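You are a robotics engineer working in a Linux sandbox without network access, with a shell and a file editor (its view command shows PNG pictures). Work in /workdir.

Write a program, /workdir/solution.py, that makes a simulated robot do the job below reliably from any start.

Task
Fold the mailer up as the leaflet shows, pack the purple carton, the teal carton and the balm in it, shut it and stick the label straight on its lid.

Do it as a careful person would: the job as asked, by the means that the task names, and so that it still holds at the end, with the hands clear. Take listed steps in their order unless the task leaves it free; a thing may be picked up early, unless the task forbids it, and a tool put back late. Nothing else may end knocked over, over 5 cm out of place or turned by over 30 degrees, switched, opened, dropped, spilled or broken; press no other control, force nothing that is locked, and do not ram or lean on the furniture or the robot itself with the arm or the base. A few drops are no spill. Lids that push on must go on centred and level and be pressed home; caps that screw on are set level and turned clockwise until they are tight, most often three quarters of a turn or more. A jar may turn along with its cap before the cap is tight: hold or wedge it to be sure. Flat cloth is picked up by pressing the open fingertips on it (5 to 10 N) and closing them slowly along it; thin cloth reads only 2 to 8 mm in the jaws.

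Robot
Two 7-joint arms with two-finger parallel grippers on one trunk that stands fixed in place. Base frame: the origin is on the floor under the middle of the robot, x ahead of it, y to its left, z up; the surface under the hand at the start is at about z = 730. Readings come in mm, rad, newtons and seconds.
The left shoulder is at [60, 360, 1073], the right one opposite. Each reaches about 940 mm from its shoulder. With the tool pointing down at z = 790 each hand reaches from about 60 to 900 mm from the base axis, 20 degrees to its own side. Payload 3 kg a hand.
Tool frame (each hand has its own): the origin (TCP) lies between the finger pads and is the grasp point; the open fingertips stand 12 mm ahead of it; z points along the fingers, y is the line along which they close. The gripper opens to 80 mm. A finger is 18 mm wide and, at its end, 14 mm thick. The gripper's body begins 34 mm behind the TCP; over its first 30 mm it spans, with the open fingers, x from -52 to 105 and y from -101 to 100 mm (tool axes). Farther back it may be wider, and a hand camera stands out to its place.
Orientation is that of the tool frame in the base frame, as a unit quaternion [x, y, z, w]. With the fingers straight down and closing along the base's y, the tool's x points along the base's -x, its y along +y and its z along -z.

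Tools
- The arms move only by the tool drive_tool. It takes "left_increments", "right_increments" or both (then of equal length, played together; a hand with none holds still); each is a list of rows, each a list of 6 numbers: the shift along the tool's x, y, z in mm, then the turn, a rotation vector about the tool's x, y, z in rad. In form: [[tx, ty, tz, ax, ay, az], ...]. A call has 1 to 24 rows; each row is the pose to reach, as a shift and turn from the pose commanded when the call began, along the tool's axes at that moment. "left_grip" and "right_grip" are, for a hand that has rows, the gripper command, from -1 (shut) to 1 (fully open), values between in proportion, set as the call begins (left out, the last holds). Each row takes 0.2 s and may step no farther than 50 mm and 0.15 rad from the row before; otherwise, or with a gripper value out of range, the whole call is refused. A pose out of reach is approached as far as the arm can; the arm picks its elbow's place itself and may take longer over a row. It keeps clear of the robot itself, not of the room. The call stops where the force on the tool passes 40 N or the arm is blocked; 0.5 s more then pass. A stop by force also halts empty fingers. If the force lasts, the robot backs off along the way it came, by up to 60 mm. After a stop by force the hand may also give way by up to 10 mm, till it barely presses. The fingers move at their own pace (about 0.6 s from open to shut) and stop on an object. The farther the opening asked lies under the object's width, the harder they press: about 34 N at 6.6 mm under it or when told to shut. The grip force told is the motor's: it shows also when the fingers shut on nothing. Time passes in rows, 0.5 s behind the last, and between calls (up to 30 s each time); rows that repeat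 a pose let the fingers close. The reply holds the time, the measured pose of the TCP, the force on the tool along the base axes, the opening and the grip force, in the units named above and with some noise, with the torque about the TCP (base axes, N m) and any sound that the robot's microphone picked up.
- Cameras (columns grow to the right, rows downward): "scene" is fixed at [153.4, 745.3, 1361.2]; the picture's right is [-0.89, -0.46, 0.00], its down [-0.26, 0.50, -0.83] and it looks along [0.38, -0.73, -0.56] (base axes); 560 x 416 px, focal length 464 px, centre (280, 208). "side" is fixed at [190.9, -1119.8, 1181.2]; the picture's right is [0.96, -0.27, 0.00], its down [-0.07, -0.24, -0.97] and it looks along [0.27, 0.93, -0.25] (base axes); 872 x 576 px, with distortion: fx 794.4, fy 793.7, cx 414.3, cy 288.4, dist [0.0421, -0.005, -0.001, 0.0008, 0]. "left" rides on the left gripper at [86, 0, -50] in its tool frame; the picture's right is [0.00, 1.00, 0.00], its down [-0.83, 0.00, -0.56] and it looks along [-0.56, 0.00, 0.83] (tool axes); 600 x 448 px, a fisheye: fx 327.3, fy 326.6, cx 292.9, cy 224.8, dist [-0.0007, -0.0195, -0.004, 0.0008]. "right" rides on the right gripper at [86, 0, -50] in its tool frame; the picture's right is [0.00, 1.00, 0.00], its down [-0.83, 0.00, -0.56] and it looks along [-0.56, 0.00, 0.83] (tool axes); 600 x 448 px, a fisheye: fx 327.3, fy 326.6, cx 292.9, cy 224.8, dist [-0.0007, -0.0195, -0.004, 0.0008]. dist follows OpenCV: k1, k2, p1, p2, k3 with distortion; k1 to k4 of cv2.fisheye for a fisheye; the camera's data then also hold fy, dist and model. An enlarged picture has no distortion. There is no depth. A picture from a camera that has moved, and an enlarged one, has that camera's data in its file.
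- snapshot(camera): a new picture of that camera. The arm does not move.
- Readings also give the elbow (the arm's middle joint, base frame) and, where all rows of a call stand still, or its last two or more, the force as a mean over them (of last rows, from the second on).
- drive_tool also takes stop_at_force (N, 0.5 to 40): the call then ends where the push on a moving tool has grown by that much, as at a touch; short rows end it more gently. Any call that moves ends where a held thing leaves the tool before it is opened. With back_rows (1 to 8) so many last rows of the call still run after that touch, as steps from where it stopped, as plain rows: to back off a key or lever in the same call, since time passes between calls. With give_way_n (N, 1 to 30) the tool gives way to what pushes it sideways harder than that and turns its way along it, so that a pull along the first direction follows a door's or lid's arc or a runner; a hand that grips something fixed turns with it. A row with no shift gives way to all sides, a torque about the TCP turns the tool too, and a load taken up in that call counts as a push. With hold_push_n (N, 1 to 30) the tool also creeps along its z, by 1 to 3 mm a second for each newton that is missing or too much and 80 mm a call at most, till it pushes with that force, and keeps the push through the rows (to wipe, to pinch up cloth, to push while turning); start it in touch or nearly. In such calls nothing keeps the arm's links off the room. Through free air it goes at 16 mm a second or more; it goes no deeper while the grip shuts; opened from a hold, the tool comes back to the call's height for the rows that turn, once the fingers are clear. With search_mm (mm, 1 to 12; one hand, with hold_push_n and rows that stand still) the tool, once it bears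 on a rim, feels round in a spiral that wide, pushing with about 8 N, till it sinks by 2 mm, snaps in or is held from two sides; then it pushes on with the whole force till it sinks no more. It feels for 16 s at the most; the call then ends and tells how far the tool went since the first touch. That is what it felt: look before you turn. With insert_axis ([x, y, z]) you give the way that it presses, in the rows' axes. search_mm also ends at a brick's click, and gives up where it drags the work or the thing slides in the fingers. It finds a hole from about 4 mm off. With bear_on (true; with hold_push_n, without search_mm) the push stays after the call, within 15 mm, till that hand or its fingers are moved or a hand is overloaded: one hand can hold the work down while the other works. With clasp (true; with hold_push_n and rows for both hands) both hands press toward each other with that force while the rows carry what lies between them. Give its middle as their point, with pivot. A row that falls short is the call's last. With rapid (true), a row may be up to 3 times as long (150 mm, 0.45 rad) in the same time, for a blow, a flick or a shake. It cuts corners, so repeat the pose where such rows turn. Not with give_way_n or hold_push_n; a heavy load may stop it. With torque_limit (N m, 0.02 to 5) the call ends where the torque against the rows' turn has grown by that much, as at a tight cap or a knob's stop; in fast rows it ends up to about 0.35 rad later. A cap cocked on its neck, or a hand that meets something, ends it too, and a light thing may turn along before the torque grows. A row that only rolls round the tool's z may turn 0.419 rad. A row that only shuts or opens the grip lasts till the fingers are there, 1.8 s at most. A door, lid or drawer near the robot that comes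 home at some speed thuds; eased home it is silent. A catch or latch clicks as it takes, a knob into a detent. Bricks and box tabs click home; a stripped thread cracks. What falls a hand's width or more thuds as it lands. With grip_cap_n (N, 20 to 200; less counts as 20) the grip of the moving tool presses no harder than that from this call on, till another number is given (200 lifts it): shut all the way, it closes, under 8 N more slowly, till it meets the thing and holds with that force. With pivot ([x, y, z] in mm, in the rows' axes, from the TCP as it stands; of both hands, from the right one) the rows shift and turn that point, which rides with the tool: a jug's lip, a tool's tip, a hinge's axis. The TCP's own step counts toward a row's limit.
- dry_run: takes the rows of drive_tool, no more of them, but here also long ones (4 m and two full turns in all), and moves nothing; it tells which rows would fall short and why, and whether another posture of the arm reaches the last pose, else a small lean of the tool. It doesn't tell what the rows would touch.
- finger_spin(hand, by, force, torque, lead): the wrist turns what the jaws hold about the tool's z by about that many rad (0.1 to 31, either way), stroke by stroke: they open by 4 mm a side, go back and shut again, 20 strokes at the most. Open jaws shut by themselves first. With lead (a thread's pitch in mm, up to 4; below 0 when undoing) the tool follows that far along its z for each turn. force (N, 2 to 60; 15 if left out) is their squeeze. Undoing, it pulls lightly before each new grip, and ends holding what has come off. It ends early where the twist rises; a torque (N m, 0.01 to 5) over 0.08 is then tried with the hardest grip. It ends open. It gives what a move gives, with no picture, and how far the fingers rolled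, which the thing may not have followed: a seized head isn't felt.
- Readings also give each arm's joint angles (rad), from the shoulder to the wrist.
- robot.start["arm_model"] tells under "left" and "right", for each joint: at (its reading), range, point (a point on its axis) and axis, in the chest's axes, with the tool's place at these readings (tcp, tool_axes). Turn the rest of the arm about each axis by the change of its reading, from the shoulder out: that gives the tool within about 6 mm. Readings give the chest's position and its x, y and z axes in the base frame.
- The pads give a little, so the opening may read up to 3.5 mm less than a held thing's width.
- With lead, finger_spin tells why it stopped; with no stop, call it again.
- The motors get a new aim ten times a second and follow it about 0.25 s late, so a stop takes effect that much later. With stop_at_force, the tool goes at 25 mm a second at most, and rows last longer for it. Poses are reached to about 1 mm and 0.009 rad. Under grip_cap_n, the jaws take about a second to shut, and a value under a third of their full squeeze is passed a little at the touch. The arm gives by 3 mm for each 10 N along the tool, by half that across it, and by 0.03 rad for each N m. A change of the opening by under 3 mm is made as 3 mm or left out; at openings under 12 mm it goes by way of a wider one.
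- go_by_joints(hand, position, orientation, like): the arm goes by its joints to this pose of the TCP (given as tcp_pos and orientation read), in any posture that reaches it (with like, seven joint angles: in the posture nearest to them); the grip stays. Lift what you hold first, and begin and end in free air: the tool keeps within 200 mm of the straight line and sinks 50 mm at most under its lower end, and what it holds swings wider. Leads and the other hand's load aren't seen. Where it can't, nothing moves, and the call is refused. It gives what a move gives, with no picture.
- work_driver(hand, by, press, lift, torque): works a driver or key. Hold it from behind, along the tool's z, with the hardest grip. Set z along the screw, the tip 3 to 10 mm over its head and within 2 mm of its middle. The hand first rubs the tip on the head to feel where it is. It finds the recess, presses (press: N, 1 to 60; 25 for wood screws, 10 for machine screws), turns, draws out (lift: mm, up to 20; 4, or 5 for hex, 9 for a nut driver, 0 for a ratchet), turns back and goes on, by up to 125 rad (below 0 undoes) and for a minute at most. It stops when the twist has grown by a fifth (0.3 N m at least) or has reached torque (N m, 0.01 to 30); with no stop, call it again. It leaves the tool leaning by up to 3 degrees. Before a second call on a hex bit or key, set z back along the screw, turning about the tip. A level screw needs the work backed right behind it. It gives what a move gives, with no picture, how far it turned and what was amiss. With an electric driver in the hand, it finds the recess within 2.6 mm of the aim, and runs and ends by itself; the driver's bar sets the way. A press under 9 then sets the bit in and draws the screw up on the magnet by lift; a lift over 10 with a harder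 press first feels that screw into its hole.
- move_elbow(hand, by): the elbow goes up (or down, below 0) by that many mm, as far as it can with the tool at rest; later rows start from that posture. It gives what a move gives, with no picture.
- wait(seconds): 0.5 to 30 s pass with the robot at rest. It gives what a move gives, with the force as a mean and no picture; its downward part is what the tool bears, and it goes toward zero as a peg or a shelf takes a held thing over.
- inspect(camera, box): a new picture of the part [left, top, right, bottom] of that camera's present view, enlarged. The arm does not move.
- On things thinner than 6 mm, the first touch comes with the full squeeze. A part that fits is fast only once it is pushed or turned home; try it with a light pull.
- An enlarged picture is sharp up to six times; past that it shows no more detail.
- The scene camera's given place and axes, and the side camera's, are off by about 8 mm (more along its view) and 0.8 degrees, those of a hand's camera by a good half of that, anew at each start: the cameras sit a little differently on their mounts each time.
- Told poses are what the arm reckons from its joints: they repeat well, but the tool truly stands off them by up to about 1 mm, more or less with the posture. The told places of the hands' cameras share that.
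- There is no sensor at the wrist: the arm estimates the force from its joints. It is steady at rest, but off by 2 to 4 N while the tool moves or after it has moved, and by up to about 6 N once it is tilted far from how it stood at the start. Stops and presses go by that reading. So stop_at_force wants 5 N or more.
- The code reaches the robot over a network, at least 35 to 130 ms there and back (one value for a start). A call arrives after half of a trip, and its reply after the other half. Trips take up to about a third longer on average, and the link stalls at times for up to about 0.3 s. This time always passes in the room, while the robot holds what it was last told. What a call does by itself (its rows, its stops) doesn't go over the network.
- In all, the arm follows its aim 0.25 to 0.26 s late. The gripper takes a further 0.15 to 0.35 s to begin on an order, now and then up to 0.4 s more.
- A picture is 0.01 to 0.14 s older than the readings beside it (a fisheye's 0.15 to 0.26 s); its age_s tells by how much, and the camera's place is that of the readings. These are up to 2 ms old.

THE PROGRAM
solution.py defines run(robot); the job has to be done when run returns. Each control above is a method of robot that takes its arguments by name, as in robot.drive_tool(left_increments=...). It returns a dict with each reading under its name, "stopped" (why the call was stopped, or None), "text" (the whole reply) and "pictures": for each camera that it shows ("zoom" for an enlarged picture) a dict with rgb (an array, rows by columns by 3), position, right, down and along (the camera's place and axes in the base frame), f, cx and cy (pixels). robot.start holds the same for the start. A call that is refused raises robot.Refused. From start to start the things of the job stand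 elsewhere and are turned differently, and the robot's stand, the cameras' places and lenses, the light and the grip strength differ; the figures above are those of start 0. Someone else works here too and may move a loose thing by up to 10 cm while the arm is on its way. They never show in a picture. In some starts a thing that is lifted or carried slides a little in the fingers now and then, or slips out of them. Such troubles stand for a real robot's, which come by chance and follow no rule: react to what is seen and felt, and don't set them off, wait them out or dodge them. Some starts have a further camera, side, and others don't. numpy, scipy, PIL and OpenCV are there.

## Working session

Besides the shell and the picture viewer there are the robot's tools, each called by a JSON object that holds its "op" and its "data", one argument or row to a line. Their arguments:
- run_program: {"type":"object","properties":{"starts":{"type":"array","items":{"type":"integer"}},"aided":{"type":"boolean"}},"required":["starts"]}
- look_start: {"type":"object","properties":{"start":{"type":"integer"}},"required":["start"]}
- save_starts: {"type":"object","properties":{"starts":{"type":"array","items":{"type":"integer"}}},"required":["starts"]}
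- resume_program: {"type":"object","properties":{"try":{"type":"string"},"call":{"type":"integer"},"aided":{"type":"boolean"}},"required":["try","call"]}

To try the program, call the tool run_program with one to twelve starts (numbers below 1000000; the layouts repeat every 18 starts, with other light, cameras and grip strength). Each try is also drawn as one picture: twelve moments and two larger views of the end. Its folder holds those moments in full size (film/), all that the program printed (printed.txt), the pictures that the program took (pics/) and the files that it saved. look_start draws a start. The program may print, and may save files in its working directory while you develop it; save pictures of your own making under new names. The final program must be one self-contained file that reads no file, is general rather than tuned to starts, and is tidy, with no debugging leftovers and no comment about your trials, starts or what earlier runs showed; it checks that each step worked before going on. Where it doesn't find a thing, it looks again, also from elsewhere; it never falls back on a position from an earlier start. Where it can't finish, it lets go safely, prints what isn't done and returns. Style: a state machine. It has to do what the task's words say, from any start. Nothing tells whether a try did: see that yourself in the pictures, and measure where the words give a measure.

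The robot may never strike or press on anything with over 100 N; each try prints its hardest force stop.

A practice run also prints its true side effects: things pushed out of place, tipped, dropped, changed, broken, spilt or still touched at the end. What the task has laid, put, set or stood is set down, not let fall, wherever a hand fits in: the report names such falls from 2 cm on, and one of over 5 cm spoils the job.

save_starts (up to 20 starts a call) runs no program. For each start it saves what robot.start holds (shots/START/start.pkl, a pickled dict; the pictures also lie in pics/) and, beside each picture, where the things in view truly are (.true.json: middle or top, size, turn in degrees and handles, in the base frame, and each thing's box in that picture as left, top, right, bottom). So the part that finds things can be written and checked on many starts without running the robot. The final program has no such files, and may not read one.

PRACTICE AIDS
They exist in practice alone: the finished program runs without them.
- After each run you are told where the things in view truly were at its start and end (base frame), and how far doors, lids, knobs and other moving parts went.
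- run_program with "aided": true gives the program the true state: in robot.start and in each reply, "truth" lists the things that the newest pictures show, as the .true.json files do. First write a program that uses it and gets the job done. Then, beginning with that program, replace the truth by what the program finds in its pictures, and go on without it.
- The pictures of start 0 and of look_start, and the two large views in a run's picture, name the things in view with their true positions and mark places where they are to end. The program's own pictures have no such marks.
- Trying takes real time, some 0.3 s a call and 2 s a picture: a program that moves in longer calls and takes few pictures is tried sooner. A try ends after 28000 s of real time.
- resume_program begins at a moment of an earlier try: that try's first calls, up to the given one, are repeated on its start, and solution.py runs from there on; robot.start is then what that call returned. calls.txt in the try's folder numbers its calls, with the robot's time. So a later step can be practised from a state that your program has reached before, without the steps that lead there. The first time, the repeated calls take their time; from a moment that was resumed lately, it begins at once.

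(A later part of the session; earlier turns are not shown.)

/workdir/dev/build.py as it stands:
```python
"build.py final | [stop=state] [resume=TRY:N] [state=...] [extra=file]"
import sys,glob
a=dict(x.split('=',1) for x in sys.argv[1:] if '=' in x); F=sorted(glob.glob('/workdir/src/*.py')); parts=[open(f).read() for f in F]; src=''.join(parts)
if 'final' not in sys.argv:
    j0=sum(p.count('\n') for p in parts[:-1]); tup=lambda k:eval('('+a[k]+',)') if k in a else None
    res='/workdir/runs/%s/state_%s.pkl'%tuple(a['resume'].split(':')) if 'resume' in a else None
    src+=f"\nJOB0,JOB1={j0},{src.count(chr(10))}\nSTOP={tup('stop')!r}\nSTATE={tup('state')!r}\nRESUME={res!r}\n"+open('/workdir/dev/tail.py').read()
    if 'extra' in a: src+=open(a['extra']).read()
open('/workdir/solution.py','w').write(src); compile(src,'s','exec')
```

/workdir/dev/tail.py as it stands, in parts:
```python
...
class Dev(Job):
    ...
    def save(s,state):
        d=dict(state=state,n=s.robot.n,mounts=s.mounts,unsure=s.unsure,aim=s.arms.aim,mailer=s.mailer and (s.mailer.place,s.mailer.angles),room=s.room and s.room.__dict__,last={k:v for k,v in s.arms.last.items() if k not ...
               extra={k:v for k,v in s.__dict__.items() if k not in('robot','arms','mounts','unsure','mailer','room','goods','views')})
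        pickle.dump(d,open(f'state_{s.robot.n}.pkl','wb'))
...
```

```bash
cd /workdir && cat src/c_vision.py
```

```text
# ------------------------------------------------------------------------------------- seeing

PINK, GREEN = 0.05, -0.05  # limits of (R - G) / (R + G) for the board and for the mat
TRAY = 6.0  # thickness of the tray that the goods stand on
LABEL, LABEL_HEIGHT = (90.0, 60.0), 75.0
FEEDER = rectangle(-50, 100, -62, 62)  # in the label's frame, whose x runs from the free end inward


def hand_boxes(width):
    """Boxes (x0, x1, y0, y1, z0, z1) in the tool frame that make up a hand."""
    boxes = [(-21, 21, -98, 98, -46, -34), (-31, 31, -102, 102, -100, -46)]
    for s in (1, -1):
        for half, thick, z0, z1 in ((9, FINGER, -5.5, 12), (10.5, 18, -14, -5.5), (10.5, 25, -34, -14)):
            boxes.append((-half, half, *sorted((s * width / 2, s * (width / 2 + thick))), z0, z1))
    return boxes


def box_edges(box, n=6):
    corners = np.array([(x, y, z) for x in box[:2] for y in box[2:4] for z in box[4:]], float)
    return np.vstack([np.linspace(corners[i], corners[i | bit], n)
                      for i in range(8) for bit in (1, 2, 4) if not i & bit])


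def read(image, pixels, outside=0):
    """Bilinear samples of an image at an array of (column, row) pairs."""
    flat = pixels.reshape(-1, 2).astype(np.float32)
    rows = max(1, -(-len(flat) // 4096))
    grid = np.resize(flat, (rows, -(-len(flat) // rows) or 1, 2))
    values = cv2.remap(image, grid, None, cv2.INTER_LINEAR, borderValue=outside)
    return values.reshape(-1, *image.shape[2:])[:len(flat)].reshape(pixels.shape[:-1] + image.shape[2:])


class View:
    """One picture of a hand's fisheye camera. `mounts` holds each camera's offset on its hand."""

    def __init__(self, picture, side, hands, mounts):
        self.side, self.mounts = side, mounts
        self.told = frame(picture["position"], np.column_stack([picture[k] for k in ("right", "down", "along")]))
        self.scale = np.array([picture["f"], picture.get("fy", picture["f"])])
        self.centre, self.lens = np.array([picture["cx"], picture["cy"]]), np.array(picture["dist"], float)
        self.rgb = cv2.GaussianBlur(np.asarray(picture["rgb"], np.float32), (0, 0), 0.6)
        red, green = self.rgb[..., 0], self.rgb[..., 1]
        self.redness = red - green
        self.chroma = self.redness / (red + green + 20)
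        self.clear = self.unhidden(hands)
        mat = self.rgb[(self.chroma < GREEN) & (self.clear > 0)]
        self.tone = np.log((self.rgb + 5) / (np.median(mat if len(mat) > 500 else self.rgb[self.clear > 0], 0) + 5))

    @property
    def camera(self):
        offset = self.mounts[self.side]
        return self.told @ frame(offset[:3], cv2.Rodrigues(np.radians(offset[3:]))[0])

    def project(self, points):
        local = moved(inv(self.camera), points)
        radius = np.hypot(local[..., 0], local[..., 1]) + 1e-9
        angle = np.minimum(np.arctan2(radius, local[..., 2]), 1.45)
        bent = angle * np.polyval([*self.lens[::-1], 1], angle ** 2)
        return local[..., :2] * (bent / radius)[..., None] * self.scale + self.centre

    def unhidden(self, hands):
        """1 where the picture shows the room, 0 on the hands and outside the lens's circle."""
        rows, columns = np.indices(self.chroma.shape)
        clear = (np.hypot(columns - self.centre[0], rows - self.centre[1]) < self.scale[0] * 0.98).astype(np.uint8)
        for side, (pose, width) in hands.items():
            boxes = hand_boxes(width) + [(-52, 105, -22, 22, -85, -42), (-50, 50, -50, 50, -290, -100)] * (side != self.side)
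            for box in boxes:
                points = moved(pose, box_edges(box))
                points = points[moved(inv(self.camera), points)[:, 2] > 15]
                if len(points) > 2:
                    cv2.fillConvexPoly(clear, cv2.convexHull(self.project(points).astype(np.int32)), 0)
        return cv2.erode(clear, np.ones((13, 13), np.uint8), borderValue=0).astype(np.float32)

    def sees(self, pixels):
        return read(self.clear, pixels) > 0.99

    def silhouette(self, mailer):
        mask = np.zeros(self.chroma.shape, np.uint8)
        for name, pose in mailer.frames().items():
            corners = np.array(PANELS[name].outline, float)
            ring = np.linspace(corners, np.roll(corners, -1, 0), 8, endpoint=False, axis=1).reshape(-1, 2)
            for z in (0, CARD):
                cv2.fillPoly(mask, [np.round(self.project(moved(pose, at_height(ring, z))) * 8).astype(np.int32)], 1, shift=3)
        return mask.astype(np.float32)

    def gradient(self, points, normals):
        """How many pixels each point's image moves along its normal for a mm along x, y and z."""
        here = self.project(points)
        return np.stack([((self.project(points + 0.1 * axis) - here) * normals).sum(1) / 0.1 for axis in np.eye(3)], 1)

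    def image_normals(self, points, outward, tangents):
        pixels = self.project(points)
        along = self.project(points + tangents) - pixels
        normals = along[:, ::-1] * (1, -1) / (np.linalg.norm(along, axis=1, keepdims=True) + 1e-9)
        return pixels, normals * np.sign(((self.project(points + outward) - pixels) * normals).sum(1))[:, None]


def steepest_fall(image, pixels, normals, reach, allowed=None):
    """Offset along each normal at which an image falls most steeply, and that fall per pixel."""
    steps = np.arange(-reach - 1, reach + 1.25, 0.5)
    profile = read(image, pixels[:, None] + steps[:, None] * normals[:, None])
    fall = profile[:, :-2] - profile[:, 2:]
    inner = fall[:, 1:-1]
    peaks = (inner >= fall[:, :-2]) & (inner >= fall[:, 2:])
    steps = steps[2:-2]
    if allowed:
        peaks &= allowed(pixels[:, None] + steps[:, None] * normals[:, None], normals[:, None])
    best = (inner * peaks * (1 - 0.3 * np.abs(steps) / reach)).argmax(1)
    rows = np.arange(len(best))
    a, b, c = (fall[rows, best + k] for k in range(3))
    return steps[best] + np.clip(0.25 * (a - c) / np.minimum(a - 2 * b + c, -1e-6), -0.25, 0.25), b * peaks[rows, best]


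def open_rim(view, mailer):
    """The points of the mailer's rim that stand against the room: panels, places, image normals."""
    eye, frames = view.camera[:3, 3], mailer.frames()
    names, points, outward, tangents = [], [], [], []
    for name, panel in PANELS.items():
        pose = frames[name]
        near_face = CARD if (eye - pose[:3, 3]) @ pose[:3, 2] > CARD / 2 else 0.0
        names += [name] * len(panel.rim)
        points.append(moved(pose, at_height(panel.rim, near_face)))
        outward.append(panel.outward @ pose[:3, :2].T)
        tangents.append(np.cross(outward[-1], pose[:3, 2]))
    points = np.vstack(points)
    pixels, normals = view.image_normals(points, np.vstack(outward), np.vstack(tangents))
    mask = view.silhouette(mailer)
    outside = np.maximum(read(mask, pixels + 4 * normals), read(mask, pixels + 7 * normals))
    index = np.flatnonzero(view.sees(pixels) & (read(mask, pixels - 3 * normals) > 0.9) & (outside < 0.1))
    return [names[i] for i in index], points[index], normals[index]


def rim_matches(view, mailer, reach):
    """The open rim, how far from each point the picture has the board's edge, and whether it has one."""
    names, points, normals = open_rim(view, mailer)

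    def board_against_room(at, normal):
        inner, outer = read(view.chroma, at - 3 * normal), read(view.chroma, at + 4 * normal)
        return (inner > PINK) & (outer < np.minimum(PINK, inner - 0.08)) & view.sees(at)

    offset, fall = steepest_fall(view.redness, view.project(points), normals, reach, board_against_room)
    return names, points, normals, offset, fall > 2


class Fit:
    """The mailer fitted to the outlines in some views.

    `slack` gives, for each crease that is fitted too, how far off its guess may be. With
    `calibrate` the cameras' places on their hands are fitted along with it.
    """

    def __init__(self, views, guess, slack=None, calibrate=False, reaches=(14, 10, 7, 5, 3, 3, 2)):
        self.mailer, self.views, slack = guess.copy(), views, slack or {}
        creases, sides = list(slack), [LEFT, RIGHT] * calibrate
        spread = np.array([15, 15, 6, *slack.values()] + [4, 4, 4, 0.5, 0.5, 0.5] * len(sides), float)
        drift = np.concatenate([np.zeros(3 + len(creases)), *(views[0].mounts[s] for s in sides)])
        for reach in reaches:
            rows, offsets = self.linearise(reach, creases, sides)
            change = np.zeros(len(spread))
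            for scale in (reach, reach / 2, reach / 3, reach / 4):
                weights = 0.3 / (1 + ((offsets - rows @ change) / max(scale, 0.7)) ** 2) ** 2 / max(1, reach / 3) ** 2
                normal = rows.T @ (rows * weights[:, None]) + np.diag(spread ** -2)
                change = np.linalg.solve(normal, rows.T @ (weights * offsets) - drift / spread ** 2)
            drift += change
            self.mailer.place += change[:3]
            for name, delta in zip(creases, change[3:]):
                self.mailer.angles[name] += delta
            for s, delta in zip(sides, change[3 + len(creases):].reshape(-1, 6)):
                views[0].mounts[s] += delta
        deviation = np.sqrt(np.diag(inv(normal)))
        self.doubt = max(deviation[0], deviation[1], 2 * deviation[2])
        self.crease_doubt = dict(zip(creases, deviation[3:]))
        self.count()

    def linearise(self, reach, creases, sides):
        frames, rows, offsets = self.mailer.frames(), [], []
        for view in self.views:
            names, points, normals, offset, found = rim_matches(view, self.mailer, reach)
            pull = view.gradient(points, normals)

            def turning(axis, centre):
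                return np.radians((np.cross(axis, points - centre) * pull).sum(1))

            columns = [pull[:, 0], pull[:, 1], turning((0, 0, 1), frames["base"][:3, 3])]
            for crease in creases:
                carried = {name for name in PANELS if crease in lineage(name)}
                pose, panel = frames[crease], PANELS[crease]
                columns.append(turning(pose[:3, :3] @ panel.axis, moved(pose, panel.hinge)) * [n in carried for n in names])
            camera = view.camera
            for s in sides:
                own = float(s == view.side)
                columns += [-own * pull @ axis for axis in camera[:3, :3].T]
                columns += [-own * turning(axis, camera[:3, 3]) for axis in camera[:3, :3].T]
            rows.append(np.column_stack(columns)[found])
            offsets.append(offset[found])
        return np.vstack(rows), np.concatenate(offsets)

    def count(self):
        """For each panel, how many rim points should show and how many do."""
        self.expected, self.matched = dict.fromkeys(PANELS, 0), dict.fromkeys(PANELS, 0)
        for view in self.views:
            names, _, _, _, found = rim_matches(view, self.mailer, 2)
            for name, hit in zip(names, found):
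                self.expected[name] += 1
                self.matched[name] += int(hit)
        self.share = sum(self.matched.values()) / max(1, sum(self.expected.values()))


def best_folds(views, mailer, choices):
    """Takes from each list of possible crease angles the one whose shape covers the pink best."""
    pinks = [np.where(view.chroma > PINK, 1, -1) * view.clear for view in views]

    def cover(angles):
        surprise = sum(abs(angle - mailer.angles[name]) for name, angle in angles.items())
        shape = mailer.copy(angles=angles)
        return sum((view.silhouette(shape) * pink).sum() for view, pink in zip(views, pinks)) - 2 * surprise

    for choice in choices:
        mailer = mailer.copy(angles=max(choice, key=cover))
    return mailer


def search_mailer(views, mailer, span=132, turn=40):
    """A rough new place for a mailer that has been moved."""
    shifts = np.array([(x, y, 0) for x in range(-span, span + 1, 11) for y in range(-span, span + 1, 11)])
    best = (-np.inf,)
    for yaw in range(-turn, turn + 1, 5):
        turned, scores = mailer.copy(mailer.place + (0, 0, yaw)), 0
        for view in views:
            _, points, normals = open_rim(view, turned)
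            pull = view.gradient(points, normals)[::2]
            outward = 9 * pull / np.linalg.norm(pull, axis=1, keepdims=True)
            pink = np.where(view.chroma > PINK, 1, -1).astype(np.float32) * view.clear
            inner, outer = (read(pink, view.project(points[::2] + k * outward + shifts[:, None])) for k in (-1, 1))
            scores = scores + (inner - outer).sum(1) / max(1, len(pull))
        best = max(best, (scores.max(), *(turned.place + shifts[scores.argmax()])))
    return mailer.copy(best[1:])


class Plan:
    """A grid over the table; rows run along x and columns along y."""

    def __init__(self, x0, x1, y0, y1, cell):
        self.origin, self.cell = np.array([x0, y0], float), cell
        self.points = np.stack(np.meshgrid(np.arange(x0, x1, cell), np.arange(y0, y1, cell), indexing="ij"), -1)
        self.shape = self.points.shape[:2]

    def index(self, points):
        return (np.asarray(points)[..., :2] - self.origin) / self.cell

    def level(self, z):
        return np.dstack([self.points, np.full(self.shape, z)])

    def paint(self, polygons):
        mask = np.zeros(self.shape, np.uint8)
        for polygon in polygons:
            cv2.fillPoly(mask, [np.round(self.index(polygon)[:, ::-1] * 8).astype(np.int32)], 1, shift=3)
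        return mask

    def tally(self, views, z, feature):
        """The sum of a feature over the views that see each cell at height z, and their number."""
        total, seen = np.zeros(self.shape, np.float32), np.zeros(self.shape, np.float32)
        for view in views:
            pixels = view.project(self.level(z))
            visible = view.sees(pixels)
            total += read(feature(view).astype(np.float32), pixels) * visible
            seen += visible
        return total, seen

    def from_above(self, views, z, feature):
        total, seen = self.tally(views, z, feature)
        return total / np.maximum(seen, 1)

    def stamp(self, polygons, yaw):
        """Polygons turned by yaw, as a kernel with their origin in its middle."""
        reach = self.cell * (max(np.linalg.norm(p, axis=1).max() for p in polygons) // self.cell + 2)
        around = Plan(-reach, reach + 1, -reach, reach + 1, self.cell)
        return around.paint([np.array(p) @ spin((0, 0, 1), yaw)[:2, :2].T for p in polygons]).astype(np.float32)

    def sweep(self, image, kernel, outside=0):
        """The sum of an image under a kernel, for the kernel's middle on each cell."""
        return cv2.filter2D(image - outside, -1, kernel, borderType=cv2.BORDER_CONSTANT) + outside * kernel.sum()

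    def best_place(self, image, parts, score, yaws):
        """Score and (x, y, yaw) of the best place for a pattern; `score` gets each part's mean."""
        best = (-np.inf,)
        for yaw in yaws:
            kernels = [self.stamp(part, yaw) for part in parts]
            scores = score(*(self.sweep(image, k / k.sum()) for k in kernels))
            cell = np.unravel_index(scores.argmax(), self.shape)
            best = max(best, (scores[cell], *self.points[cell], yaw))
        return best[0], np.array(best[1:], float)


def find_blank(views):
    """A rough place of the flat blank, by sliding its shape over the pink seen from above."""
    plan = Plan(100, 1000, -400, 750, 5)
    pink = plan.from_above(views, TABLE + CARD, lambda view: np.where(view.chroma > PINK, 1, -1))
    shape = [panel.outline for panel in PANELS.values()]
    wider = [np.array(p) + 20 * heading(a) for p in shape for a in range(0, 360, 45)]
    _, place = plan.best_place(pink, [shape, wider], lambda card, both: card - 0.66 * both, range(-180, 180, 4))
    return Mailer(*place)


def fit_rectangle(views, guess, size, z, reach=6, turns=np.arange(-6, 6.5, 1.0)):
    """Fits a level rectangle to colour edges. Gives (x, y, yaw) and the mean step at its sides."""
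    place, cell = np.array(guess, float), 0.5
    shifts = np.arange(-reach, reach + cell, cell)
    best = (-1.0, place)
    for yaw in place[2] + turns:
        pose, total, shift = on_table(*place[:2], yaw, z), 0.0, np.zeros(3)
        for axis in (0, 1):
            run = np.linspace(-0.4, 0.4, 25) * size[1 - axis]
            steps, seen = np.zeros(len(shifts)), 0
            for sign in (1, -1):
                points = np.zeros((2, len(shifts), len(run), 3))
                points[..., axis] = (sign * size[axis] / 2 + shifts + [[-1.2], [1.2]])[..., None]
                points[..., 1 - axis] = run
                for view in views:
                    pixels = view.project(moved(pose, points))
                    if view.sees(pixels).mean() > 0.9:
                        before, after = read(view.tone, pixels).mean(2)
                        steps += np.sqrt(np.linalg.norm(before - after, axis=1))
                        seen += 1
            shift[axis] = shifts[steps.argmax()]
            total += steps.max() / max(seen, 1) * size[1 - axis] / sum(size)
        if total > best[0]:
            best = (total, np.array([*moved(pose, shift)[:2], yaw]))
    return best[1], best[0] ** 2


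class Good:
    """One of the things to pack: its size, its place across the box and its colour's likeness."""

    def __init__(self, name, size, berth, likeness):
        self.name, self.size, self.berth, self.likeness = name, size, berth, likeness
        self.place, self.foot = None, TABLE + TRAY

    def colour(self, view):
        red, green, blue = np.moveaxis(view.tone, 2, 0)
        lit = np.clip((view.tone.max(2) + 0.1) / 0.5, 0, 1)
        return np.clip(self.likeness(red - green, blue - green), 0, 1) * lit

    def find(self, views, plan, not_in=None, foot=TABLE + TRAY):
        """Looks for its top within a plan, leaving out what lies in a mailer; tells whether it is there."""
        length, width, height = self.size
        top = [rectangle(-length / 2, length / 2, -width / 2, width / 2)]
        wider = [rectangle(-length / 2 - 12, length / 2 + 12, -width / 2 - 12, width / 2 + 12)]
        colour = plan.from_above(views, foot + height, self.colour)
        if not_in:
            colour *= 1 - plan.paint([moved(not_in.pose, at_height(rectangle(-70, 70, -100, 100), 0))])
        self.score, place = plan.best_place(colour, [top, wider], lambda own, both: own - both, range(-90, 90, 6))
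        if self.score < 0.17:
            return False
        for reach in (7, 3):
            place, _ = fit_rectangle(views, place, (length, width), foot + height, reach)
        self.place, self.foot = place, foot
        return True


def make_goods():
    """The goods in packing order. Colours are logs of red / green and blue / green, against the mat's."""
    return [
        Good("purple carton", (74, 27, 27), 43, lambda r, b: np.minimum(r - 0.15, 1.5 * b - 0.5 * r - 0.05) / 0.25),
        Good("teal carton", (74, 27, 27), 0, lambda r, b: np.minimum.reduce(
            [(0.2 - r) / 0.12, (b - 0.02) / 0.04, (0.3 - b) / 0.1])),
        Good("balm", (70, 26, 22), -43, lambda r, b: np.minimum((r - 0.1) / 0.15, (-b - 0.5 * r - 0.02) / 0.35)),
    ]


def find_label(views, plan):
    """(x, y, yaw) of the white label on its dark feeder, or None."""
    light = plan.from_above(views, TABLE + LABEL_HEIGHT, lambda view: np.clip(view.tone.mean(2) - 0.9, -1.2, 0))
    parts = [[rectangle(-42, 42, -27, 27)], [rectangle(-5, 45, 34, 54)], [rectangle(-5, 45, -54, -34)],
             [rectangle(49, 90, -50, 50)]]
    score, place = plan.best_place(light, parts, lambda paper, *dark: paper - np.maximum.reduce(dark), range(-180, 180, 6))
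    if score < 0.3:
        return None
    place, _ = fit_rectangle(views, place, LABEL, TABLE + LABEL_HEIGHT, 7)
    return fit_rectangle(views, place, LABEL, TABLE + LABEL_HEIGHT, 3, np.arange(-2, 2.1, 0.25))[0]


def find_table_edge(views):
    """x of the table's front edge: the fall from light to dark just before the mat begins."""
    plan = Plan(160, 700, -100, 450, 2)
    green, _ = plan.tally(views, TABLE, lambda view: (view.chroma < GREEN) & (view.tone.mean(2) > -0.7))
    solid = cv2.erode((green > 1.5).astype(np.uint8), np.ones((9, 9), np.uint8), borderValue=0)
    columns = np.flatnonzero(solid.any(0))
    if len(columns) < 30:
        return None
    mat = np.percentile(plan.points[solid.argmax(0)[columns], 0, 0], 20) - 8
    points = np.array([(mat - 16, y, TABLE) for y in range(-100, 450, 10)])
    edges = []
    for view in views:
        if view.camera[0, 3] > mat:
            pixels, normals = view.image_normals(points, np.array([-1, 0, 0]), np.array([0, 1, 0]))
            offset, fall = steepest_fall(view.rgb.mean(2), pixels, normals, 10)
            found = (fall > 8) & view.sees(pixels) & (np.abs(read(view.chroma, pixels)) < 0.12)
            edges += list((points[:, 0] + offset / view.gradient(points, normals)[:, 0])[found])
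    return float(np.median(edges)) if len(edges) > 8 else None
```

```bash
cd /workdir && for s in 0 4 6 14; do head -c 1200 runs/077_start$s/log.txt | head -8; done; ls runs/077_start0
```

```text
[0 0s/0] survey
   edge 345.5 label [410.3 -185.3 13.5] blank [527.6 147.1 -16.1] [529.0, 147.0, 731.0] -16.0 [-0.6 -0.7 5.5 0.0 -0.1 -0.3] [4.0 5.8 11.0 -0.2 0.3 0.2]
Traceback (most recent call last):
  File "solution.py", line 1590, in run
    job.run((STATE or d['state']) if d else ('survey',))
    ~~~~~~~^^^^^^^^^^^^^^^^^^^^^^^^^^^^^^^^^^^^^^^^^^^^^
  File "solution.py", line 899, in run
    state, failures = self.step(state), 0
[0 0s/0] survey
   edge 247.3 label [786.0 663.9 -152.0] blank [451.9 217.6 107.9] [452.0, 220.0, 732.0] 108.0 [-1.4 -0.1 2.8 0.3 0.3 0.3] [2.5 0.4 -2.4 0.1 0.4 0.5]
Traceback (most recent call last):
  File "solution.py", line 1590, in run
    job.run((STATE or d['state']) if d else ('survey',))
    ~~~~~~~^^^^^^^^^^^^^^^^^^^^^^^^^^^^^^^^^^^^^^^^^^^^^
  File "solution.py", line 899, in run
    state, failures = self.step(state), 0
[0 0s/0] survey
   edge 246.4 label [328.5 -182.1 -8.5] blank [424.7 130.1 -4.6] [425.0, 130.0, 731.0] -5.0 [-1.5 -1.6 9.2 -0.0 0.3 -0.2] [2.0 2.2 -4.6 0.3 -0.1 0.2]
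Traceback (most recent call last):
  File "solution.py", line 1590, in run
    job.run((STATE or d['state']) if d else ('survey',))
    ~~~~~~~^^^^^^^^^^^^^^^^^^^^^^^^^^^^^^^^^^^^^^^^^^^^^
  File "solution.py", line 899, in run
    state, failures = self.step(state), 0
[0 0s/0] survey
   edge 246.6 label [331.7 -55.3 -10.8] blank [461.2 297.3 38.3] [461.0, 299.0, 732.0] 38.0 [-5.4 3.5 -1.1 0.0 0.2 0.1] [-0.6 0.8 3.4 0.1 -0.2 -0.0]
Traceback (most recent call last):
  File "solution.py", line 1590, in run
    job.run((STATE or d['state']) if d else ('survey',))
    ~~~~~~~^^^^^^^^^^^^^^^^^^^^^^^^^^^^^^^^^^^^^^^^^^^^^
  File "solution.py", line 899, in run
    state, failures = self.step(state), 0
calls.txt
film
film.png
log.txt
look_12.pkl
look_16.pkl
look_4.pkl
look_8.pkl
moves.txt
pics
printed.txt
solution.py
state_0.pkl
state_16.pkl
```

```bash
cd /workdir && tail -5 runs/077_start0/log.txt; sed -i "s/room=s.room and s.room.__dict__,/room=s.room and {k:v for k,v in s.room.__dict__.items() if k!='plan'},/" dev/tail.py && python dev/build.py && grep -n "room=s.room" solution.py | cut -c1-200
```

```text
  File "solution.py", line 1551, in save
    pickle.dump(d,open(f'state_{s.robot.n}.pkl','wb'))
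    ~~~~~~~~~~~^^^^^^^^^^^^^^^^^^^^^^^^^^^^^^^^^^^^^^^
_pickle.PicklingError: Can't pickle <class '<run_path>.Plan'>: import of module '<run_path>' failed

1549:        d=dict(state=state,n=s.robot.n,mounts=s.mounts,unsure=s.unsure,aim=s.arms.aim,mailer=s.mailer and (s.mailer.place,s.mailer.angles),room=s.room and {k:v for k,v in s.room.__dict__.items() 
```

{"op": "run_program", "data": {
  "starts": [0,4,6,14],
  "aided": true
}}

```text
start 0: the program ran to its end; ended at 662 s after 420 calls; force stops 1, the hardest at 40 N; side effects: none; picture: runs/078_start0/film.png
truly, at the start (base frame, mm): mailer middle [529.0, 147.0, 731.0], turned -106.0 degrees; purple carton middle [774.0, -134.0, 749.0], turned -12.0 degrees; mailer inside top [533.0, 146.0, 733.0], turned -106.0 degrees; teal carton middle [760.0, -189.0, 749.0], turned -15.0 degrees; balm middle [746.0, -244.0, 747.0], turned -18.0 degrees; label middle [410.0, -187.0, 805.0], turned -76.0 degrees; label feeder middle [447.0, -178.0, 767.0], turned -76.0 degrees; swatch stick middle [624.0, -368.0, 748.0], turned 89.0 degrees; swatch stick middle [658.0, -368.0, 748.0], turned 90.0 degrees; mailer front wall middle [440.0, 173.0, 731.0], turned to 0.0 degrees (shut 90.0, open 0.0); swatch stick middle [691.0, -368.0, 748.0], turned 91.0 degrees; mailer back wall middle [618.0, 121.0, 731.0], turned to -0.0 degrees (shut 90.0, open 0.0); mailer left outer wall middle [565.0, 272.0, 731.0], turned to 0.0 degrees (shut 90.0, open 0.0); mailer right outer wall middle [492.0, 23.0, 731.0], turned to 0.0 degrees (shut 90.0, open 0.0); mailer left front ear middle [475.0, 291.0, 731.0], turned to -0.0 degrees (shut 90.0, open 0.0); mailer right front ear middle [406.0, 56.0,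 731.0], turned to -0.0 degrees (shut 90.0, open 0.0)
truly, at the end (base frame, mm): mailer middle [460.0, 131.0, 731.0], turned -87.0 degrees; purple carton middle [462.0, 174.0, 746.0], turned 0.0 degrees; mailer inside top [464.0, 131.0, 733.0], turned -87.0 degrees; teal carton middle [462.0, 126.0, 746.0], turned 0.0 degrees; balm middle [746.0, -244.0, 747.0], turned -18.0 degrees; label middle [410.0, -187.0, 805.0], turned -76.0 degrees; label feeder middle [447.0, -178.0, 767.0], turned -76.0 degrees; mailer right lid wing middle [585.0, 52.0, 822.0], turned to 96.3 degrees (shut 90.0, open 0.0); mailer right wall top middle [464.0, 36.0, 795.0], turned to 80.0 degrees (shut 90.0, open 0.0); pink towel middle [608.0, 485.0, 753.0], its own corners [[664.0, 573.0, 733.0], [552.0, 499.0, 732.0], [489.0, 439.0, 733.0], [775.0, 494.0, 733.0]], 30% lying open; swatch stick middle [624.0, -368.0, 748.0], turned 89.0 degrees; swatch stick middle [658.0, -368.0, 748.0], turned 90.0 degrees; mailer right back ear middle [499.0, 38.0, 762.0], turned to 89.5 degrees (shut 90.0, open 0.0); mailer right outer wall middle [465.0, 33.0, 763.0], turned to 89.6 degrees (shut 90.0, open 0.0); mailer right inner wall middle [464.0, 40.0, 765.0], turned to 99.3 degrees (shut 90.0, open 0.0); goods board middle [760.0, -189.0, 733.0], turned -15.0 degrees
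truly, parts that move: mailer front wall turns from 90 (shut) to 0 (open) degrees: 0 at the start, 0 to 144.9 on the way, 89.3 at the end; mailer back wall turns from 90 (shut) to 0 (open) degrees: -0 at the start, -0 to 138.1 on the way, 89.2 at the end; mailer left outer wall turns from 90 (shut) to 0 (open) degrees: 0 at the start, -0.9 to 90.4 on the way, 89.6 at the end; mailer right outer wall turns from 90 (shut) to 0 (open) degrees: 0 at the start, -0.2 to 90.4 on the way, 89.6 at the end; mailer left front ear turns from 90 (shut) to 0 (open) degrees: -0 at the start, -9.2 to 137.4 on the way, 89.5 at the end; mailer right front ear turns from 90 (shut) to 0 (open) degrees: -0 at the start, -23.5 to 138.5 on the way, 89.5 at the end; mailer right inner wall turns from 90 (shut) to 0 (open) degrees: 0 at the start, 0 to 109.7 on the way, 99.3 at the end; mailer right wall top turns from 90 (shut) to 0 (open) degrees: 0 at the start, -0.2 to 97.9 on the way, 80 at the end

start 4: the program ran to its end; ended at 174 s after 133 calls; force stops 0; side effects: mani towel was pushed out of place; picture: runs/078_start4/film.png
truly, at the start (base frame, mm): mailer middle [452.0, 220.0, 732.0], turned 18.0 degrees; purple carton middle [682.0, -126.0, 749.0], turned -138.0 degrees; mailer inside top [450.0, 223.0, 733.0], turned 18.0 degrees; teal carton middle [646.0, -82.0, 749.0], turned -140.0 degrees; balm middle [610.0, -39.0, 747.0], turned -143.0 degrees; label middle [395.0, -142.0, 805.0], turned -112.0 degrees; label feeder middle [430.0, -157.0, 767.0], turned -112.0 degrees; swatch stick middle [524.0, -318.0, 748.0], turned 89.0 degrees; swatch stick middle [558.0, -318.0, 748.0], turned 90.0 degrees; swatch stick middle [592.0, -318.0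, 748.0], turned 91.0 degrees; mailer back wall middle [423.0, 308.0, 732.0], turned to 0.7 degrees (shut 90.0, open 0.0); goods board middle [646.0, -82.0, 733.0], turned -140.0 degrees; swatch stick middle [629.0, -318.0, 748.0], turned 89.0 degrees; mailer right outer wall middle [575.0, 259.0, 732.0], turned to -0.3 degrees (shut 90.0, open 0.0); mailer front wall middle [480.0, 131.0, 732.0], turned to -0.0 degrees (shut 90.0, open 0.0); stick rest middle [610.0, -320.0, 737.0], turned -90.0 degrees
truly, at the end (base frame, mm): mailer middle [455.0, 246.0, 732.0], turned -90.0 degrees; purple carton middle [682.0, -126.0, 749.0], turned -138.0 degrees; mailer inside top [459.0, 246.0, 733.0], turned -90.0 degrees; teal carton middle [646.0, -82.0, 749.0], turned -140.0 degrees; balm middle [610.0, -39.0, 747.0], turned -143.0 degrees; label middle [395.0, -142.0, 805.0], turned -112.0 degrees; mailer front wall middle [391.0, 247.0, 763.0], turned to 85.3 degrees (shut 90.0, open 0.0); mailer right front ear middle [385.0, 125.0, 761.0], turned to -11.5 degrees (shut 90.0, open 0.0); mailer right outer wall middle [455.0, 116.0, 732.0], turned to 0.0 degrees (shut 90.0, open 0.0); mailer left front ear middle [387.0, 369.0, 761.0], turned to -11.5 degrees (shut 90.0, open 0.0); mailer right wall top middle [454.0, 82.0, 732.0], turned to 0.1 degrees (shut 90.0, open 0.0); mailer back wall middle [548.0, 246.0, 732.0], turned to 0.7 degrees (shut 90.0, open 0.0); mailer right inner wall middle [454.0, 47.0, 732.0], turned to -0.1 degrees (shut 90.0, open 0.0); mailer left outer wall middle [456.0, 376.0, 732.0], turned to 0.1 degrees (shut 90.0, open 0.0); mailer right back ear middle [546.0, 123.0, 732.0], turned to 0.0 degrees (shut 90.0, open 0.0); mailer left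 back ear middle [548.0, 368.0, 732.0], turned to 0.1 degrees (shut 90.0, open 0.0)
truly, parts that move: mailer back wall turns from 90 (shut) to 0 (open) degrees: 0.7 at the start, -0 to 0.7 on the way, 0.7 at the end; mailer right outer wall turns from 90 (shut) to 0 (open) degrees: -0.3 at the start, -0.3 to 0.8 on the way, 0 at the end; mailer front wall turns from 90 (shut) to 0 (open) degrees: -0 at the start, -0 to 146.2 on the way, 85.3 at the end; mailer left back ear turns from 90 (shut) to 0 (open) degrees: 0 at the start, 0 to 0.5 on the way, 0.1 at the end; mailer lid turns from 90 (shut) to 0 (open) degrees: 1.2 at the start, 1.2 to 2.2 on the way, 1.3 at the end; mailer left outer wall turns from 90 (shut) to 0 (open) degrees: 0.2 at the start, 0 to 0.8 on the way, 0.1 at the end; mailer left lid wing turns from 90 (shut) to 0 (open) degrees: -0 at the start, -0.9 to -0 on the way, -0.7 at the end; mailer left wall top turns from 90 (shut) to 0 (open) degrees: -0 at the start, -0 to 0.2 on the way, 0.2 at the end

start 6: the program ran to its end; ended at 651 s after 405 calls; force stops 0; side effects: none; picture: runs/078_start6/film.png
truly, at the start (base frame, mm): mailer middle [425.0, 130.0, 731.0], turned -95.0 degrees; purple carton middle [619.0, -205.0, 749.0], turned -165.0 degrees; mailer inside top [429.0, 130.0, 733.0], turned -95.0 degrees; teal carton middle [607.0, -149.0, 749.0], turned -167.0 degrees; balm middle [595.0, -95.0, 747.0], turned -170.0 degrees; label middle [328.0, -184.0, 805.0], turned -98.0 degrees; mailer lid middle [609.0, 116.0, 731.0], turned to -0.0 degrees (shut 90.0, open 0.0); mailer left lid wing middle [619.0, 226.0, 731.0], turned to 0.0 degrees (shut 90.0, open 0.0); mailer tuck flap middle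 [696.0, 108.0, 731.0], turned to -0.0 degrees (shut 90.0, open 0.0); leaflet middle [842.0, 83.0, 863.0], turned -85.0 degrees; swatch stick middle [592.0, -368.0, 748.0], turned 91.0 degrees; swatch stick middle [558.0, -368.0, 748.0], turned 90.0 degrees; swatch stick middle [629.0, -368.0, 748.0], turned 89.0 degrees; swatch stick middle [524.0, -368.0, 748.0], turned 89.0 degrees; mailer back wall middle [518.0, 123.0, 731.0], turned to -0.0 degrees (shut 90.0, open 0.0); swatch stick middle [663.0, -368.0, 748.0], turned 90.0 degrees
truly, at the end (base frame, mm): mailer middle [437.0, 108.0, 731.0], turned -89.0 degrees; purple carton middle [442.0, 149.0, 746.0], turned 180.0 degrees; mailer inside top [441.0, 108.0, 733.0], turned -89.0 degrees; teal carton middle [607.0, -149.0, 749.0], turned -167.0 degrees; balm middle [595.0, -95.0, 747.0], turned -170.0 degrees; label middle [328.0, -184.0, 805.0], turned -98.0 degrees; goods board middle [607.0, -149.0, 733.0], turned -167.0 degrees; mailer right lid wing middle [559.0, 25.0, 825.0], turned to 96.2 degrees (shut 90.0, open 0.0); pink towel middle [508.0, 485.0, 753.0], its own corners [[564.0, 573.0, 733.0], [452.0, 499.0, 732.0], [389.0, 439.0, 733.0], [675.0, 494.0, 733.0]], 30% lying open; swatch stick middle [558.0, -368.0, 748.0], turned 90.0 degrees; swatch stick middle [592.0, -368.0, 748.0], turned 91.0 degrees; swatch stick middle [524.0, -368.0, 748.0], turned 89.0 degrees; label feeder middle [366.0, -189.0, 767.0], turned -98.0 degrees; swatch stick middle [629.0, -368.0, 748.0], turned 89.0 degrees; swatch stick middle [663.0, -368.0, 748.0], turned 90.0 degrees; mailer right wall top middle [439.0, 13.0, 795.0], turned to 89.5 degrees (shut 90.0, open 0.0)
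truly, parts that move: mailer lid turns from 90 (shut) to 0 (open) degrees: -0 at the start, -140 to -0 on the way, -82.6 at the end; mailer left lid wing turns from 90 (shut) to 0 (open) degrees: 0 at the start, 0 to 172 on the way, 89.6 at the end; mailer tuck flap turns from 90 (shut) to 0 (open) degrees: -0 at the start, -0 to -0 on the way, 0 at the end; mailer back wall turns from 90 (shut) to 0 (open) degrees: -0 at the start, -0 to 137.5 on the way, 89.1 at the end; mailer right inner wall turns from 90 (shut) to 0 (open) degrees: 0 at the start, 0 to 106.7 on the way, 89.9 at the end; mailer left outer wall turns from 90 (shut) to 0 (open) degrees: 0 at the start, -0.9 to 90.4 on the way, 89.6 at the end; mailer left wall top turns from 90 (shut) to 0 (open) degrees: 0 at the start, -0.2 to 98.6 on the way, 90.7 at the end; mailer left front ear turns from 90 (shut) to 0 (open) degrees: -0 at the start, -12.2 to 137.7 on the way, 89.5 at the end

start 14: the program ran to its end; ended at 744 s after 459 calls; force stops 0; side effects: none; picture: runs/078_start14/film.png
truly, at the start (base frame, mm): mailer middle [461.0, 299.0, 732.0], turned -52.0 degrees; purple carton middle [698.0, -56.0, 749.0], turned -72.0 degrees; mailer inside top [464.0, 301.0, 733.0], turned -52.0 degrees; teal carton middle [643.0, -71.0, 749.0], turned -75.0 degrees; balm middle [589.0, -86.0, 747.0], turned -78.0 degrees; label middle [331.0, -57.0, 805.0], turned -100.0 degrees; swatch stick middle [524.0, -268.0, 748.0], turned 89.0 degrees; swatch stick middle [558.0, -268.0, 748.0], turned 90.0 degrees; swatch stick middle [592.0, -268.0, 748.0], turned 91.0 degrees; label feeder middle [369.0, -64.0, 767.0], turned -100.0 degrees; swatch stick middle [629.0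, -268.0, 748.0], turned 89.0 degrees; stick rest middle [610.0, -270.0, 737.0], turned -90.0 degrees; goods board middle [643.0, -71.0, 733.0], turned -75.0 degrees; swatch stick middle [663.0, -268.0, 748.0], turned 90.0 degrees; swatch stick middle [697.0, -268.0, 748.0], turned 91.0 degrees; mailer right outer wall middle [542.0, 197.0, 732.0], turned to 0.0 degrees (shut 90.0, open 0.0)
truly, at the end (base frame, mm): mailer middle [463.0, 177.0, 731.0], turned -85.0 degrees; purple carton middle [460.0, 222.0, 746.0], turned 178.0 degrees; mailer inside top [467.0, 177.0, 733.0], turned -85.0 degrees; teal carton middle [460.0, 183.0, 746.0], turned 178.0 degrees; balm middle [467.0, 131.0, 744.0], turned 179.0 degrees; label middle [331.0, -57.0, 805.0], turned -100.0 degrees; mailer tuck flap middle [478.0, 178.0, 917.0], turned to 71.8 degrees (shut 90.0, open 0.0); mailer lid middle [514.0, 181.0, 854.0], turned to 7.5 degrees (shut 90.0, open 0.0); mailer left lid wing middle [484.0, 266.0, 851.0], turned to 89.9 degrees (shut 90.0, open 0.0); mailer right lid wing middle [498.0, 95.0, 851.0], turned to 95.6 degrees (shut 90.0, open 0.0); goods board middle [643.0, -71.0, 733.0], turned -75.0 degrees; mailer right wall top middle [471.0, 82.0, 795.0], turned to 80.8 degrees (shut 90.0, open 0.0); mailer right outer wall middle [471.0, 79.0, 763.0], turned to 89.6 degrees (shut 90.0, open 0.0); mailer right inner wall middle [470.0, 86.0, 765.0], turned to 98.4 degrees (shut 90.0, open 0.0); mailer left wall top middle [455.0, 272.0, 795.0], turned to 82.8 degrees (shut 90.0, open 0.0); mailer left inner wall middle [456.0, 268.0, 764.0], turned to 96.5 degrees (shut 90.0, open 0.0)
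truly, parts that move: mailer right outer wall turns from 90 (shut) to 0 (open) degrees: 0 at the start, -1.3 to 90.4 on the way, 89.6 at the end; mailer front wall turns from 90 (shut) to 0 (open) degrees: 0 at the start, 0 to 145.3 on the way, 89.5 at the end; mailer left front ear turns from 90 (shut) to 0 (open) degrees: 0 at the start, -9.9 to 139 on the way, 89.5 at the end; mailer left outer wall turns from 90 (shut) to 0 (open) degrees: 0 at the start, -0.7 to 90.4 on the way, 89.6 at the end; mailer right front ear turns from 90 (shut) to 0 (open) degrees: 0 at the start, -24.5 to 136.3 on the way, 89.5 at the end; mailer back wall turns from 90 (shut) to 0 (open) degrees: -0 at the start, -0 to 138.8 on the way, 91.1 at the end; mailer left wall top turns from 90 (shut) to 0 (open) degrees: -0 at the start, -0.2 to 98.5 on the way, 82.8 at the end; mailer left back ear turns from 90 (shut) to 0 (open) degrees: 0 at the start, -8.3 to 139.7 on the way, 89.6 at the end
```

```bash
cd /workdir && cut -c1-210 runs/078_start0/log.txt
```

```text
[0 0s/0] survey
   edge 345.4 label [409.7 -185.5 13.5] blank [527.5 147.0 -16.1] [529.0, 147.0, 731.0] -16.0 [-0.7 -0.5 5.6 0.0 -0.1 -0.2] [4.0 5.9 10.8 -0.2 0.3 0.2]
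[16 15s/17] slide_to_edge
   see 28 [462.9 155.9 -2.6] s0.96 d0.4 err[-1.1 -0.1 0.4]
   see 40 [457.3 155.2 -0.6] s0.94 d0.4 err[-1.7 -0.8 0.4]
[40 48s/52] fold_front
   see 57 [458.1 155.6 0.5] s0.99 d0.4 err[-1.9 -0.4 0.5] F=84
[57 78s/88] make_room lid fold_wings
   see 70 [469.2 145.4 0.2] s1.00 d0.4 err[-0.8 -0.6 0.2]
[70 93s/105] fold_wings
   see 82 [469.0 146.1 0.1] s0.99 d0.4 err[-1.0 0.1 0.1] lw=8 rw=7
   see 95 [469.3 146.2 0.1] s0.99 d0.4 err[-0.7 0.2 0.1] lw=95 rw=95
[95 134s/148] fold_back
   see 114 [467.6 145.1 0.5] s0.97 d0.4 err[-1.4 0.1 0.5] B=71 L=-89
[114 173s/202] make_room sides fold_ears -1
   see 127 [474.0 165.3 -0.0] s0.98 d0.4 err[-1.0 -0.7 -0.0]
[127 187s/217] fold_ears -1
   see 157 [472.3 165.1 -0.1] s0.96 d0.4 err[-1.7 0.1 -0.1] rfe=81/81 rbe=79/81
[157 245s/322] fold_ears 1
   see 187 [471.4 165.0 0.0] s0.95 d0.4 err[-1.6 0.0 0.0] lfe=80/80 lbe=80/82
[187 305s/427] crease_side -1
   see 206 [471.1 165.8 -0.0] s0.93 d0.3 err[-1.9 -0.2 -0.0] ro=39/40
[206 342s/477] crease_side 1
   see 225 [471.0 166.8 0.4] s0.95 d0.4 err[-2.0 -0.2 0.4] lo=38/38
[225 379s/527] make_room sides roll_side -1
[225 379s/527] roll_side -1
   ! 249 seat 438 heard: click, click
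   see 260 [467.1 167.1 0.4] s0.96 d0.5 err[-1.9 0.1 0.4] ro=90/90 rt=85/80 ri=95/99
[260 438s/622] roll_side 1
   ! 268 roll_side 397 stopped in row 7 (left hand): the force on the tool passed its limit at 40 N (the readings are from after the stop); the commanded pose is now the measured one
   ! 283 seat 438 heard: click, click
   see 292 [466.3 167.4 0.7] s0.95 d0.4 err[-1.7 0.4 -0.3] lo=91/90 lt=85/81 li=95/98
[292 490s/699] make_room shutting pack 0
   see 305 [458.2 125.3 -0.2] s0.96 d0.4 err[-0.8 0.3 -0.2]
   see 318 [448.3 164.7 -0.1] s0.95 d0.4 err[-1.7 -0.3 -0.1]
   see 331 [458.9 124.8 -0.3] s0.95 d0.4 err[-1.1 -0.2 -0.3]
[331 535s/753] pack 0
   packed purple carton True 0.33 [3.2 44.5] (array([2.8, 43.2, 16.0]), 0.0, 0)
[349 562s/778] pack 1
   packed teal carton False 0.15 [303.4 -311.0] (array([3.1, 1.2, 16.0]), 0.0, 0)
   shot 368
pack: the teal carton is not in the box
   see 374 [458.6 131.3 2.6] s0.97 d0.4 err[-1.4 0.3 -0.4]
[374 594s/810] pack 1
   shot 386
pack: the teal carton is not found
   see 390 [458.7 131.3 2.6] s0.97 d0.4 err[-1.3 0.3 -0.4]
[390 618s/832] pack 1
   shot 402
pack: the teal carton is not found
   see 406 [458.8 131.7 2.5] s0.97 d0.4 err[-1.2 0.7 -0.5]
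[406 642s/852] pack 1
   shot 418
pack: the teal carton is not found
Not done: pack, and the steps after it.
END [420 661s/869]
```

```bash
cd /workdir && cut -c1-210 runs/078_start4/log.txt; echo; cut -c1-210 runs/078_start6/log.txt | grep -v "^   see" | tail -40; echo; cut -c1-210 runs/078_start14/log.txt | tail -50
```

```text
[0 0s/0] survey
   edge 247.1 label [786.3 661.9 -144.8] blank [451.8 217.6 107.9] [452.0, 220.0, 732.0] 108.0 [-2.0 0.4 2.5 0.3 0.3 0.3] [2.5 0.3 -2.3 0.1 0.4 0.5]
[16 15s/17] slide_to_edge
   see 29 [434.6 153.9 77.8] s0.88 d0.3 err[-0.4 -2.1 -0.2]
   see 42 [428.1 156.3 53.4] s0.84 d0.3 err[0.1 -0.7 0.4]
   see 55 [404.4 174.2 24.5] s0.85 d0.3 err[0.4 -1.8 0.5]
   see 69 [360.6 156.5 7.4] s0.82 d0.4 err[-0.4 -1.5 0.4]
   see 81 [355.4 155.3 2.4] s0.82 d0.3 err[-0.6 -1.7 0.4]
[81 107s/268] fold_front
   see 98 [355.4 155.3 3.3] s0.83 d0.3 err[-0.6 -1.7 0.3] F=85
[98 138s/316] make_room lid fold_wings
   see 111 [456.9 170.5 0.2] s0.85 d0.3 err[-0.1 -1.5 0.2]
   ! 121 withdraw 84 right hand out of reach, approached as far as the arm can: row 2 (row 2: the arm would meet the other arm; short by 11.0 mm and 0.0 rad)
   shot 123
make_room: a pose is out of reach
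   ! 125 release 41 right hand out of reach, approached as far as the arm can: row 1 (row 1: the arm would meet the other arm; short by 17.0 mm and 0.0 rad)
make_room: a pose is out of reach
   ! 127 release 41 right hand out of reach, approached as far as the arm can: row 1 (row 1: the arm would meet the other arm; short by 17.0 mm and 0.0 rad)
make_room: a pose is out of reach
   ! 129 release 41 right hand out of reach, approached as far as the arm can: row 1 (row 1: the arm would meet the other arm; short by 17.0 mm and 0.0 rad)
make_room: a pose is out of reach
   ! 131 release 41 right hand out of reach, approached as far as the arm can: row 1 (row 1: the arm would meet the other arm; short by 17.0 mm and 0.0 rad)
The hands could not be drawn back: a pose is out of reach
Not done: make room, and the steps after it.
END [133 174s/393]

[0 0s/0] survey
   edge 246.2 label [328.4 -182.5 -8.2] blank [424.6 130.2 -4.6] [425.0, 130.0, 731.0] -5.0 [-1.6 -1.7 9.2 -0.0 0.3 -0.3] [2.0 2.0 -4.7 0.3 -0.1 0.2]
[16 14s/16] slide_to_edge
[40 42s/48] fold_front
[57 73s/84] make_room lid fold_wings
[70 90s/106] fold_wings
[95 127s/147] fold_back
[114 164s/201] make_room sides fold_ears -1
[127 180s/218] fold_ears -1
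[157 239s/315] fold_ears 1
[187 301s/421] crease_side -1
[206 339s/473] crease_side 1
   shot 213
crease_side: the mailer has been moved
[221 360s/490] crease_side 1
   shot 228
crease_side: the mailer has been moved
[236 380s/508] crease_side 1
[255 419s/555] make_room sides roll_side -1
[255 419s/555] roll_side -1
   ! 280 seat 438 heard: click, click
[291 481s/653] roll_side 1
   ! 311 seat 438 heard: click, click
[320 529s/725] make_room shutting pack 0
[333 544s/744] pack 0
   packed purple carton False 0.15 [182.4 -308.2] (array([5.8, 44.1, 16.0]), 180.0, 0)
   shot 353
pack: the purple carton is not in the box
[359 580s/780] pack 0
   shot 371
pack: the purple carton is not found
[375 606s/802] pack 0
   shot 387
pack: the purple carton is not found
[391 632s/826] pack 0
   shot 403
pack: the purple carton is not found
Not done: pack, and the steps after it.
END [405 650s/843]

   see 127 [461.9 234.2 0.1] s0.95 d0.3 err[-1.1 1.2 0.1] B=71 L=-89
[127 187s/247] make_room sides fold_ears -1
   see 140 [483.9 254.9 -0.2] s0.94 d0.3 err[-1.1 0.9 -0.2]
   see 153 [494.2 255.2 -0.1] s0.92 d0.3 err[-0.8 1.2 -0.1]
   see 166 [484.1 254.5 -0.4] s0.93 d0.3 err[-0.9 1.5 -0.4]
[166 231s/307] fold_ears -1
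   see 196 [482.7 254.0 -0.5] s0.90 d0.3 err[-1.3 1.0 -0.5] rfe=81/80 rbe=81/82
[196 291s/414] fold_ears 1
   see 226 [482.1 254.7 -0.5] s0.90 d0.3 err[-0.9 1.7 -0.5] lfe=81/81 lbe=80/81
[226 354s/544] crease_side -1
   see 243 [482.0 254.9 -0.6] s0.95 d0.3 err[-1.0 0.9 -0.6] ro=39/39
[243 391s/598] crease_side 1
   see 260 [482.3 254.5 -0.9] s0.98 d0.4 err[-0.7 0.5 0.1] lo=42/41
[260 429s/654] make_room sides roll_side -1
[260 429s/654] roll_side -1
   ! 284 seat 438 heard: click, click
   see 293 [477.1 254.9 -1.2] s0.95 d0.4 err[-0.9 -0.1 -0.2] ro=90/90 rt=86/80 ri=95/99
[293 490s/759] roll_side 1
   ! 313 seat 438 heard: click, click
   see 320 [473.2 255.9 -1.4] s0.93 d0.4 err[-0.8 0.9 -0.4] lo=89/90 lt=85/83 li=95/96
[320 535s/832] make_room shutting pack 0
   see 333 [455.6 169.7 -0.1] s0.94 d0.4 err[-1.4 1.7 -0.1]
[333 552s/851] pack 0
   ! 344 pack 487 stopped in row 4 (right hand): the held thing left the tool; the commanded pose is now the measured one
   shot 346
pack: the arm was stopped: stopped in row 4 (right hand): the held thing left the tool; the commanded pose is now the measured one
   see 352 [455.6 169.4 -0.2] s0.94 d0.4 err[-1.4 1.4 -0.2]
[352 578s/874] pack 0
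   packed purple carton True 0.41 [2.8 46.0] (array([1.2, 44.6, 16.0]), -180.0, 0)
[370 607s/900] pack 1
   packed teal carton True 0.33 [3.5 3.0] (array([1.4, 0.6, 16.0]), 180.0, 0)
[387 635s/924] pack 2
   packed balm True 0.37 [9.6 -40.5] (array([7.5, -42.4, 14.0]), 180.0, 0)
[404 663s/947] crease_tuck
   see 408 [458.7 174.2 4.9] s0.95 d0.4 err[-1.3 0.2 -0.1]
   see 430 [458.8 176.2 4.6] s0.95 d0.5 err[-1.2 -0.8 -0.4] L=-69 T=74
[430 704s/1020] shut_lid
   ! 445 shut_lid 569 right hand out of reach, approached as far as the arm can: row 4 (row 4: joint 1 at its end (1 is at the shoulder); short by 11.0 mm and 0.0 rad)
   shot 447
shut_lid: a pose is out of reach
   ! 451 release 41 right hand out of reach, approached as far as the arm can: row 1 (row 1: joint 1 at its end (1 is at the shoulder); short by 23.0 mm and 0.0 rad)
shut_lid: a pose is out of reach
   ! 453 release 41 right hand out of reach, approached as far as the arm can: row 1 (row 1: joint 1 at its end (1 is at the shoulder); short by 15.0 mm and 0.0 rad)
shut_lid: a pose is out of reach
   ! 455 release 41 right hand out of reach, approached as far as the arm can: row 1 (row 1: joint 1 at its end (1 is at the shoulder); short by 15.0 mm and 0.0 rad)
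shut_lid: a pose is out of reach
   ! 457 release 41 right hand out of reach, approached as far as the arm can: row 1 (row 1: joint 1 at its end (1 is at the shoulder); short by 15.0 mm and 0.0 rad)
The hands could not be drawn back: a pose is out of reach
Not done: shut lid, and the steps after it.
END [459 744s/1076]
```

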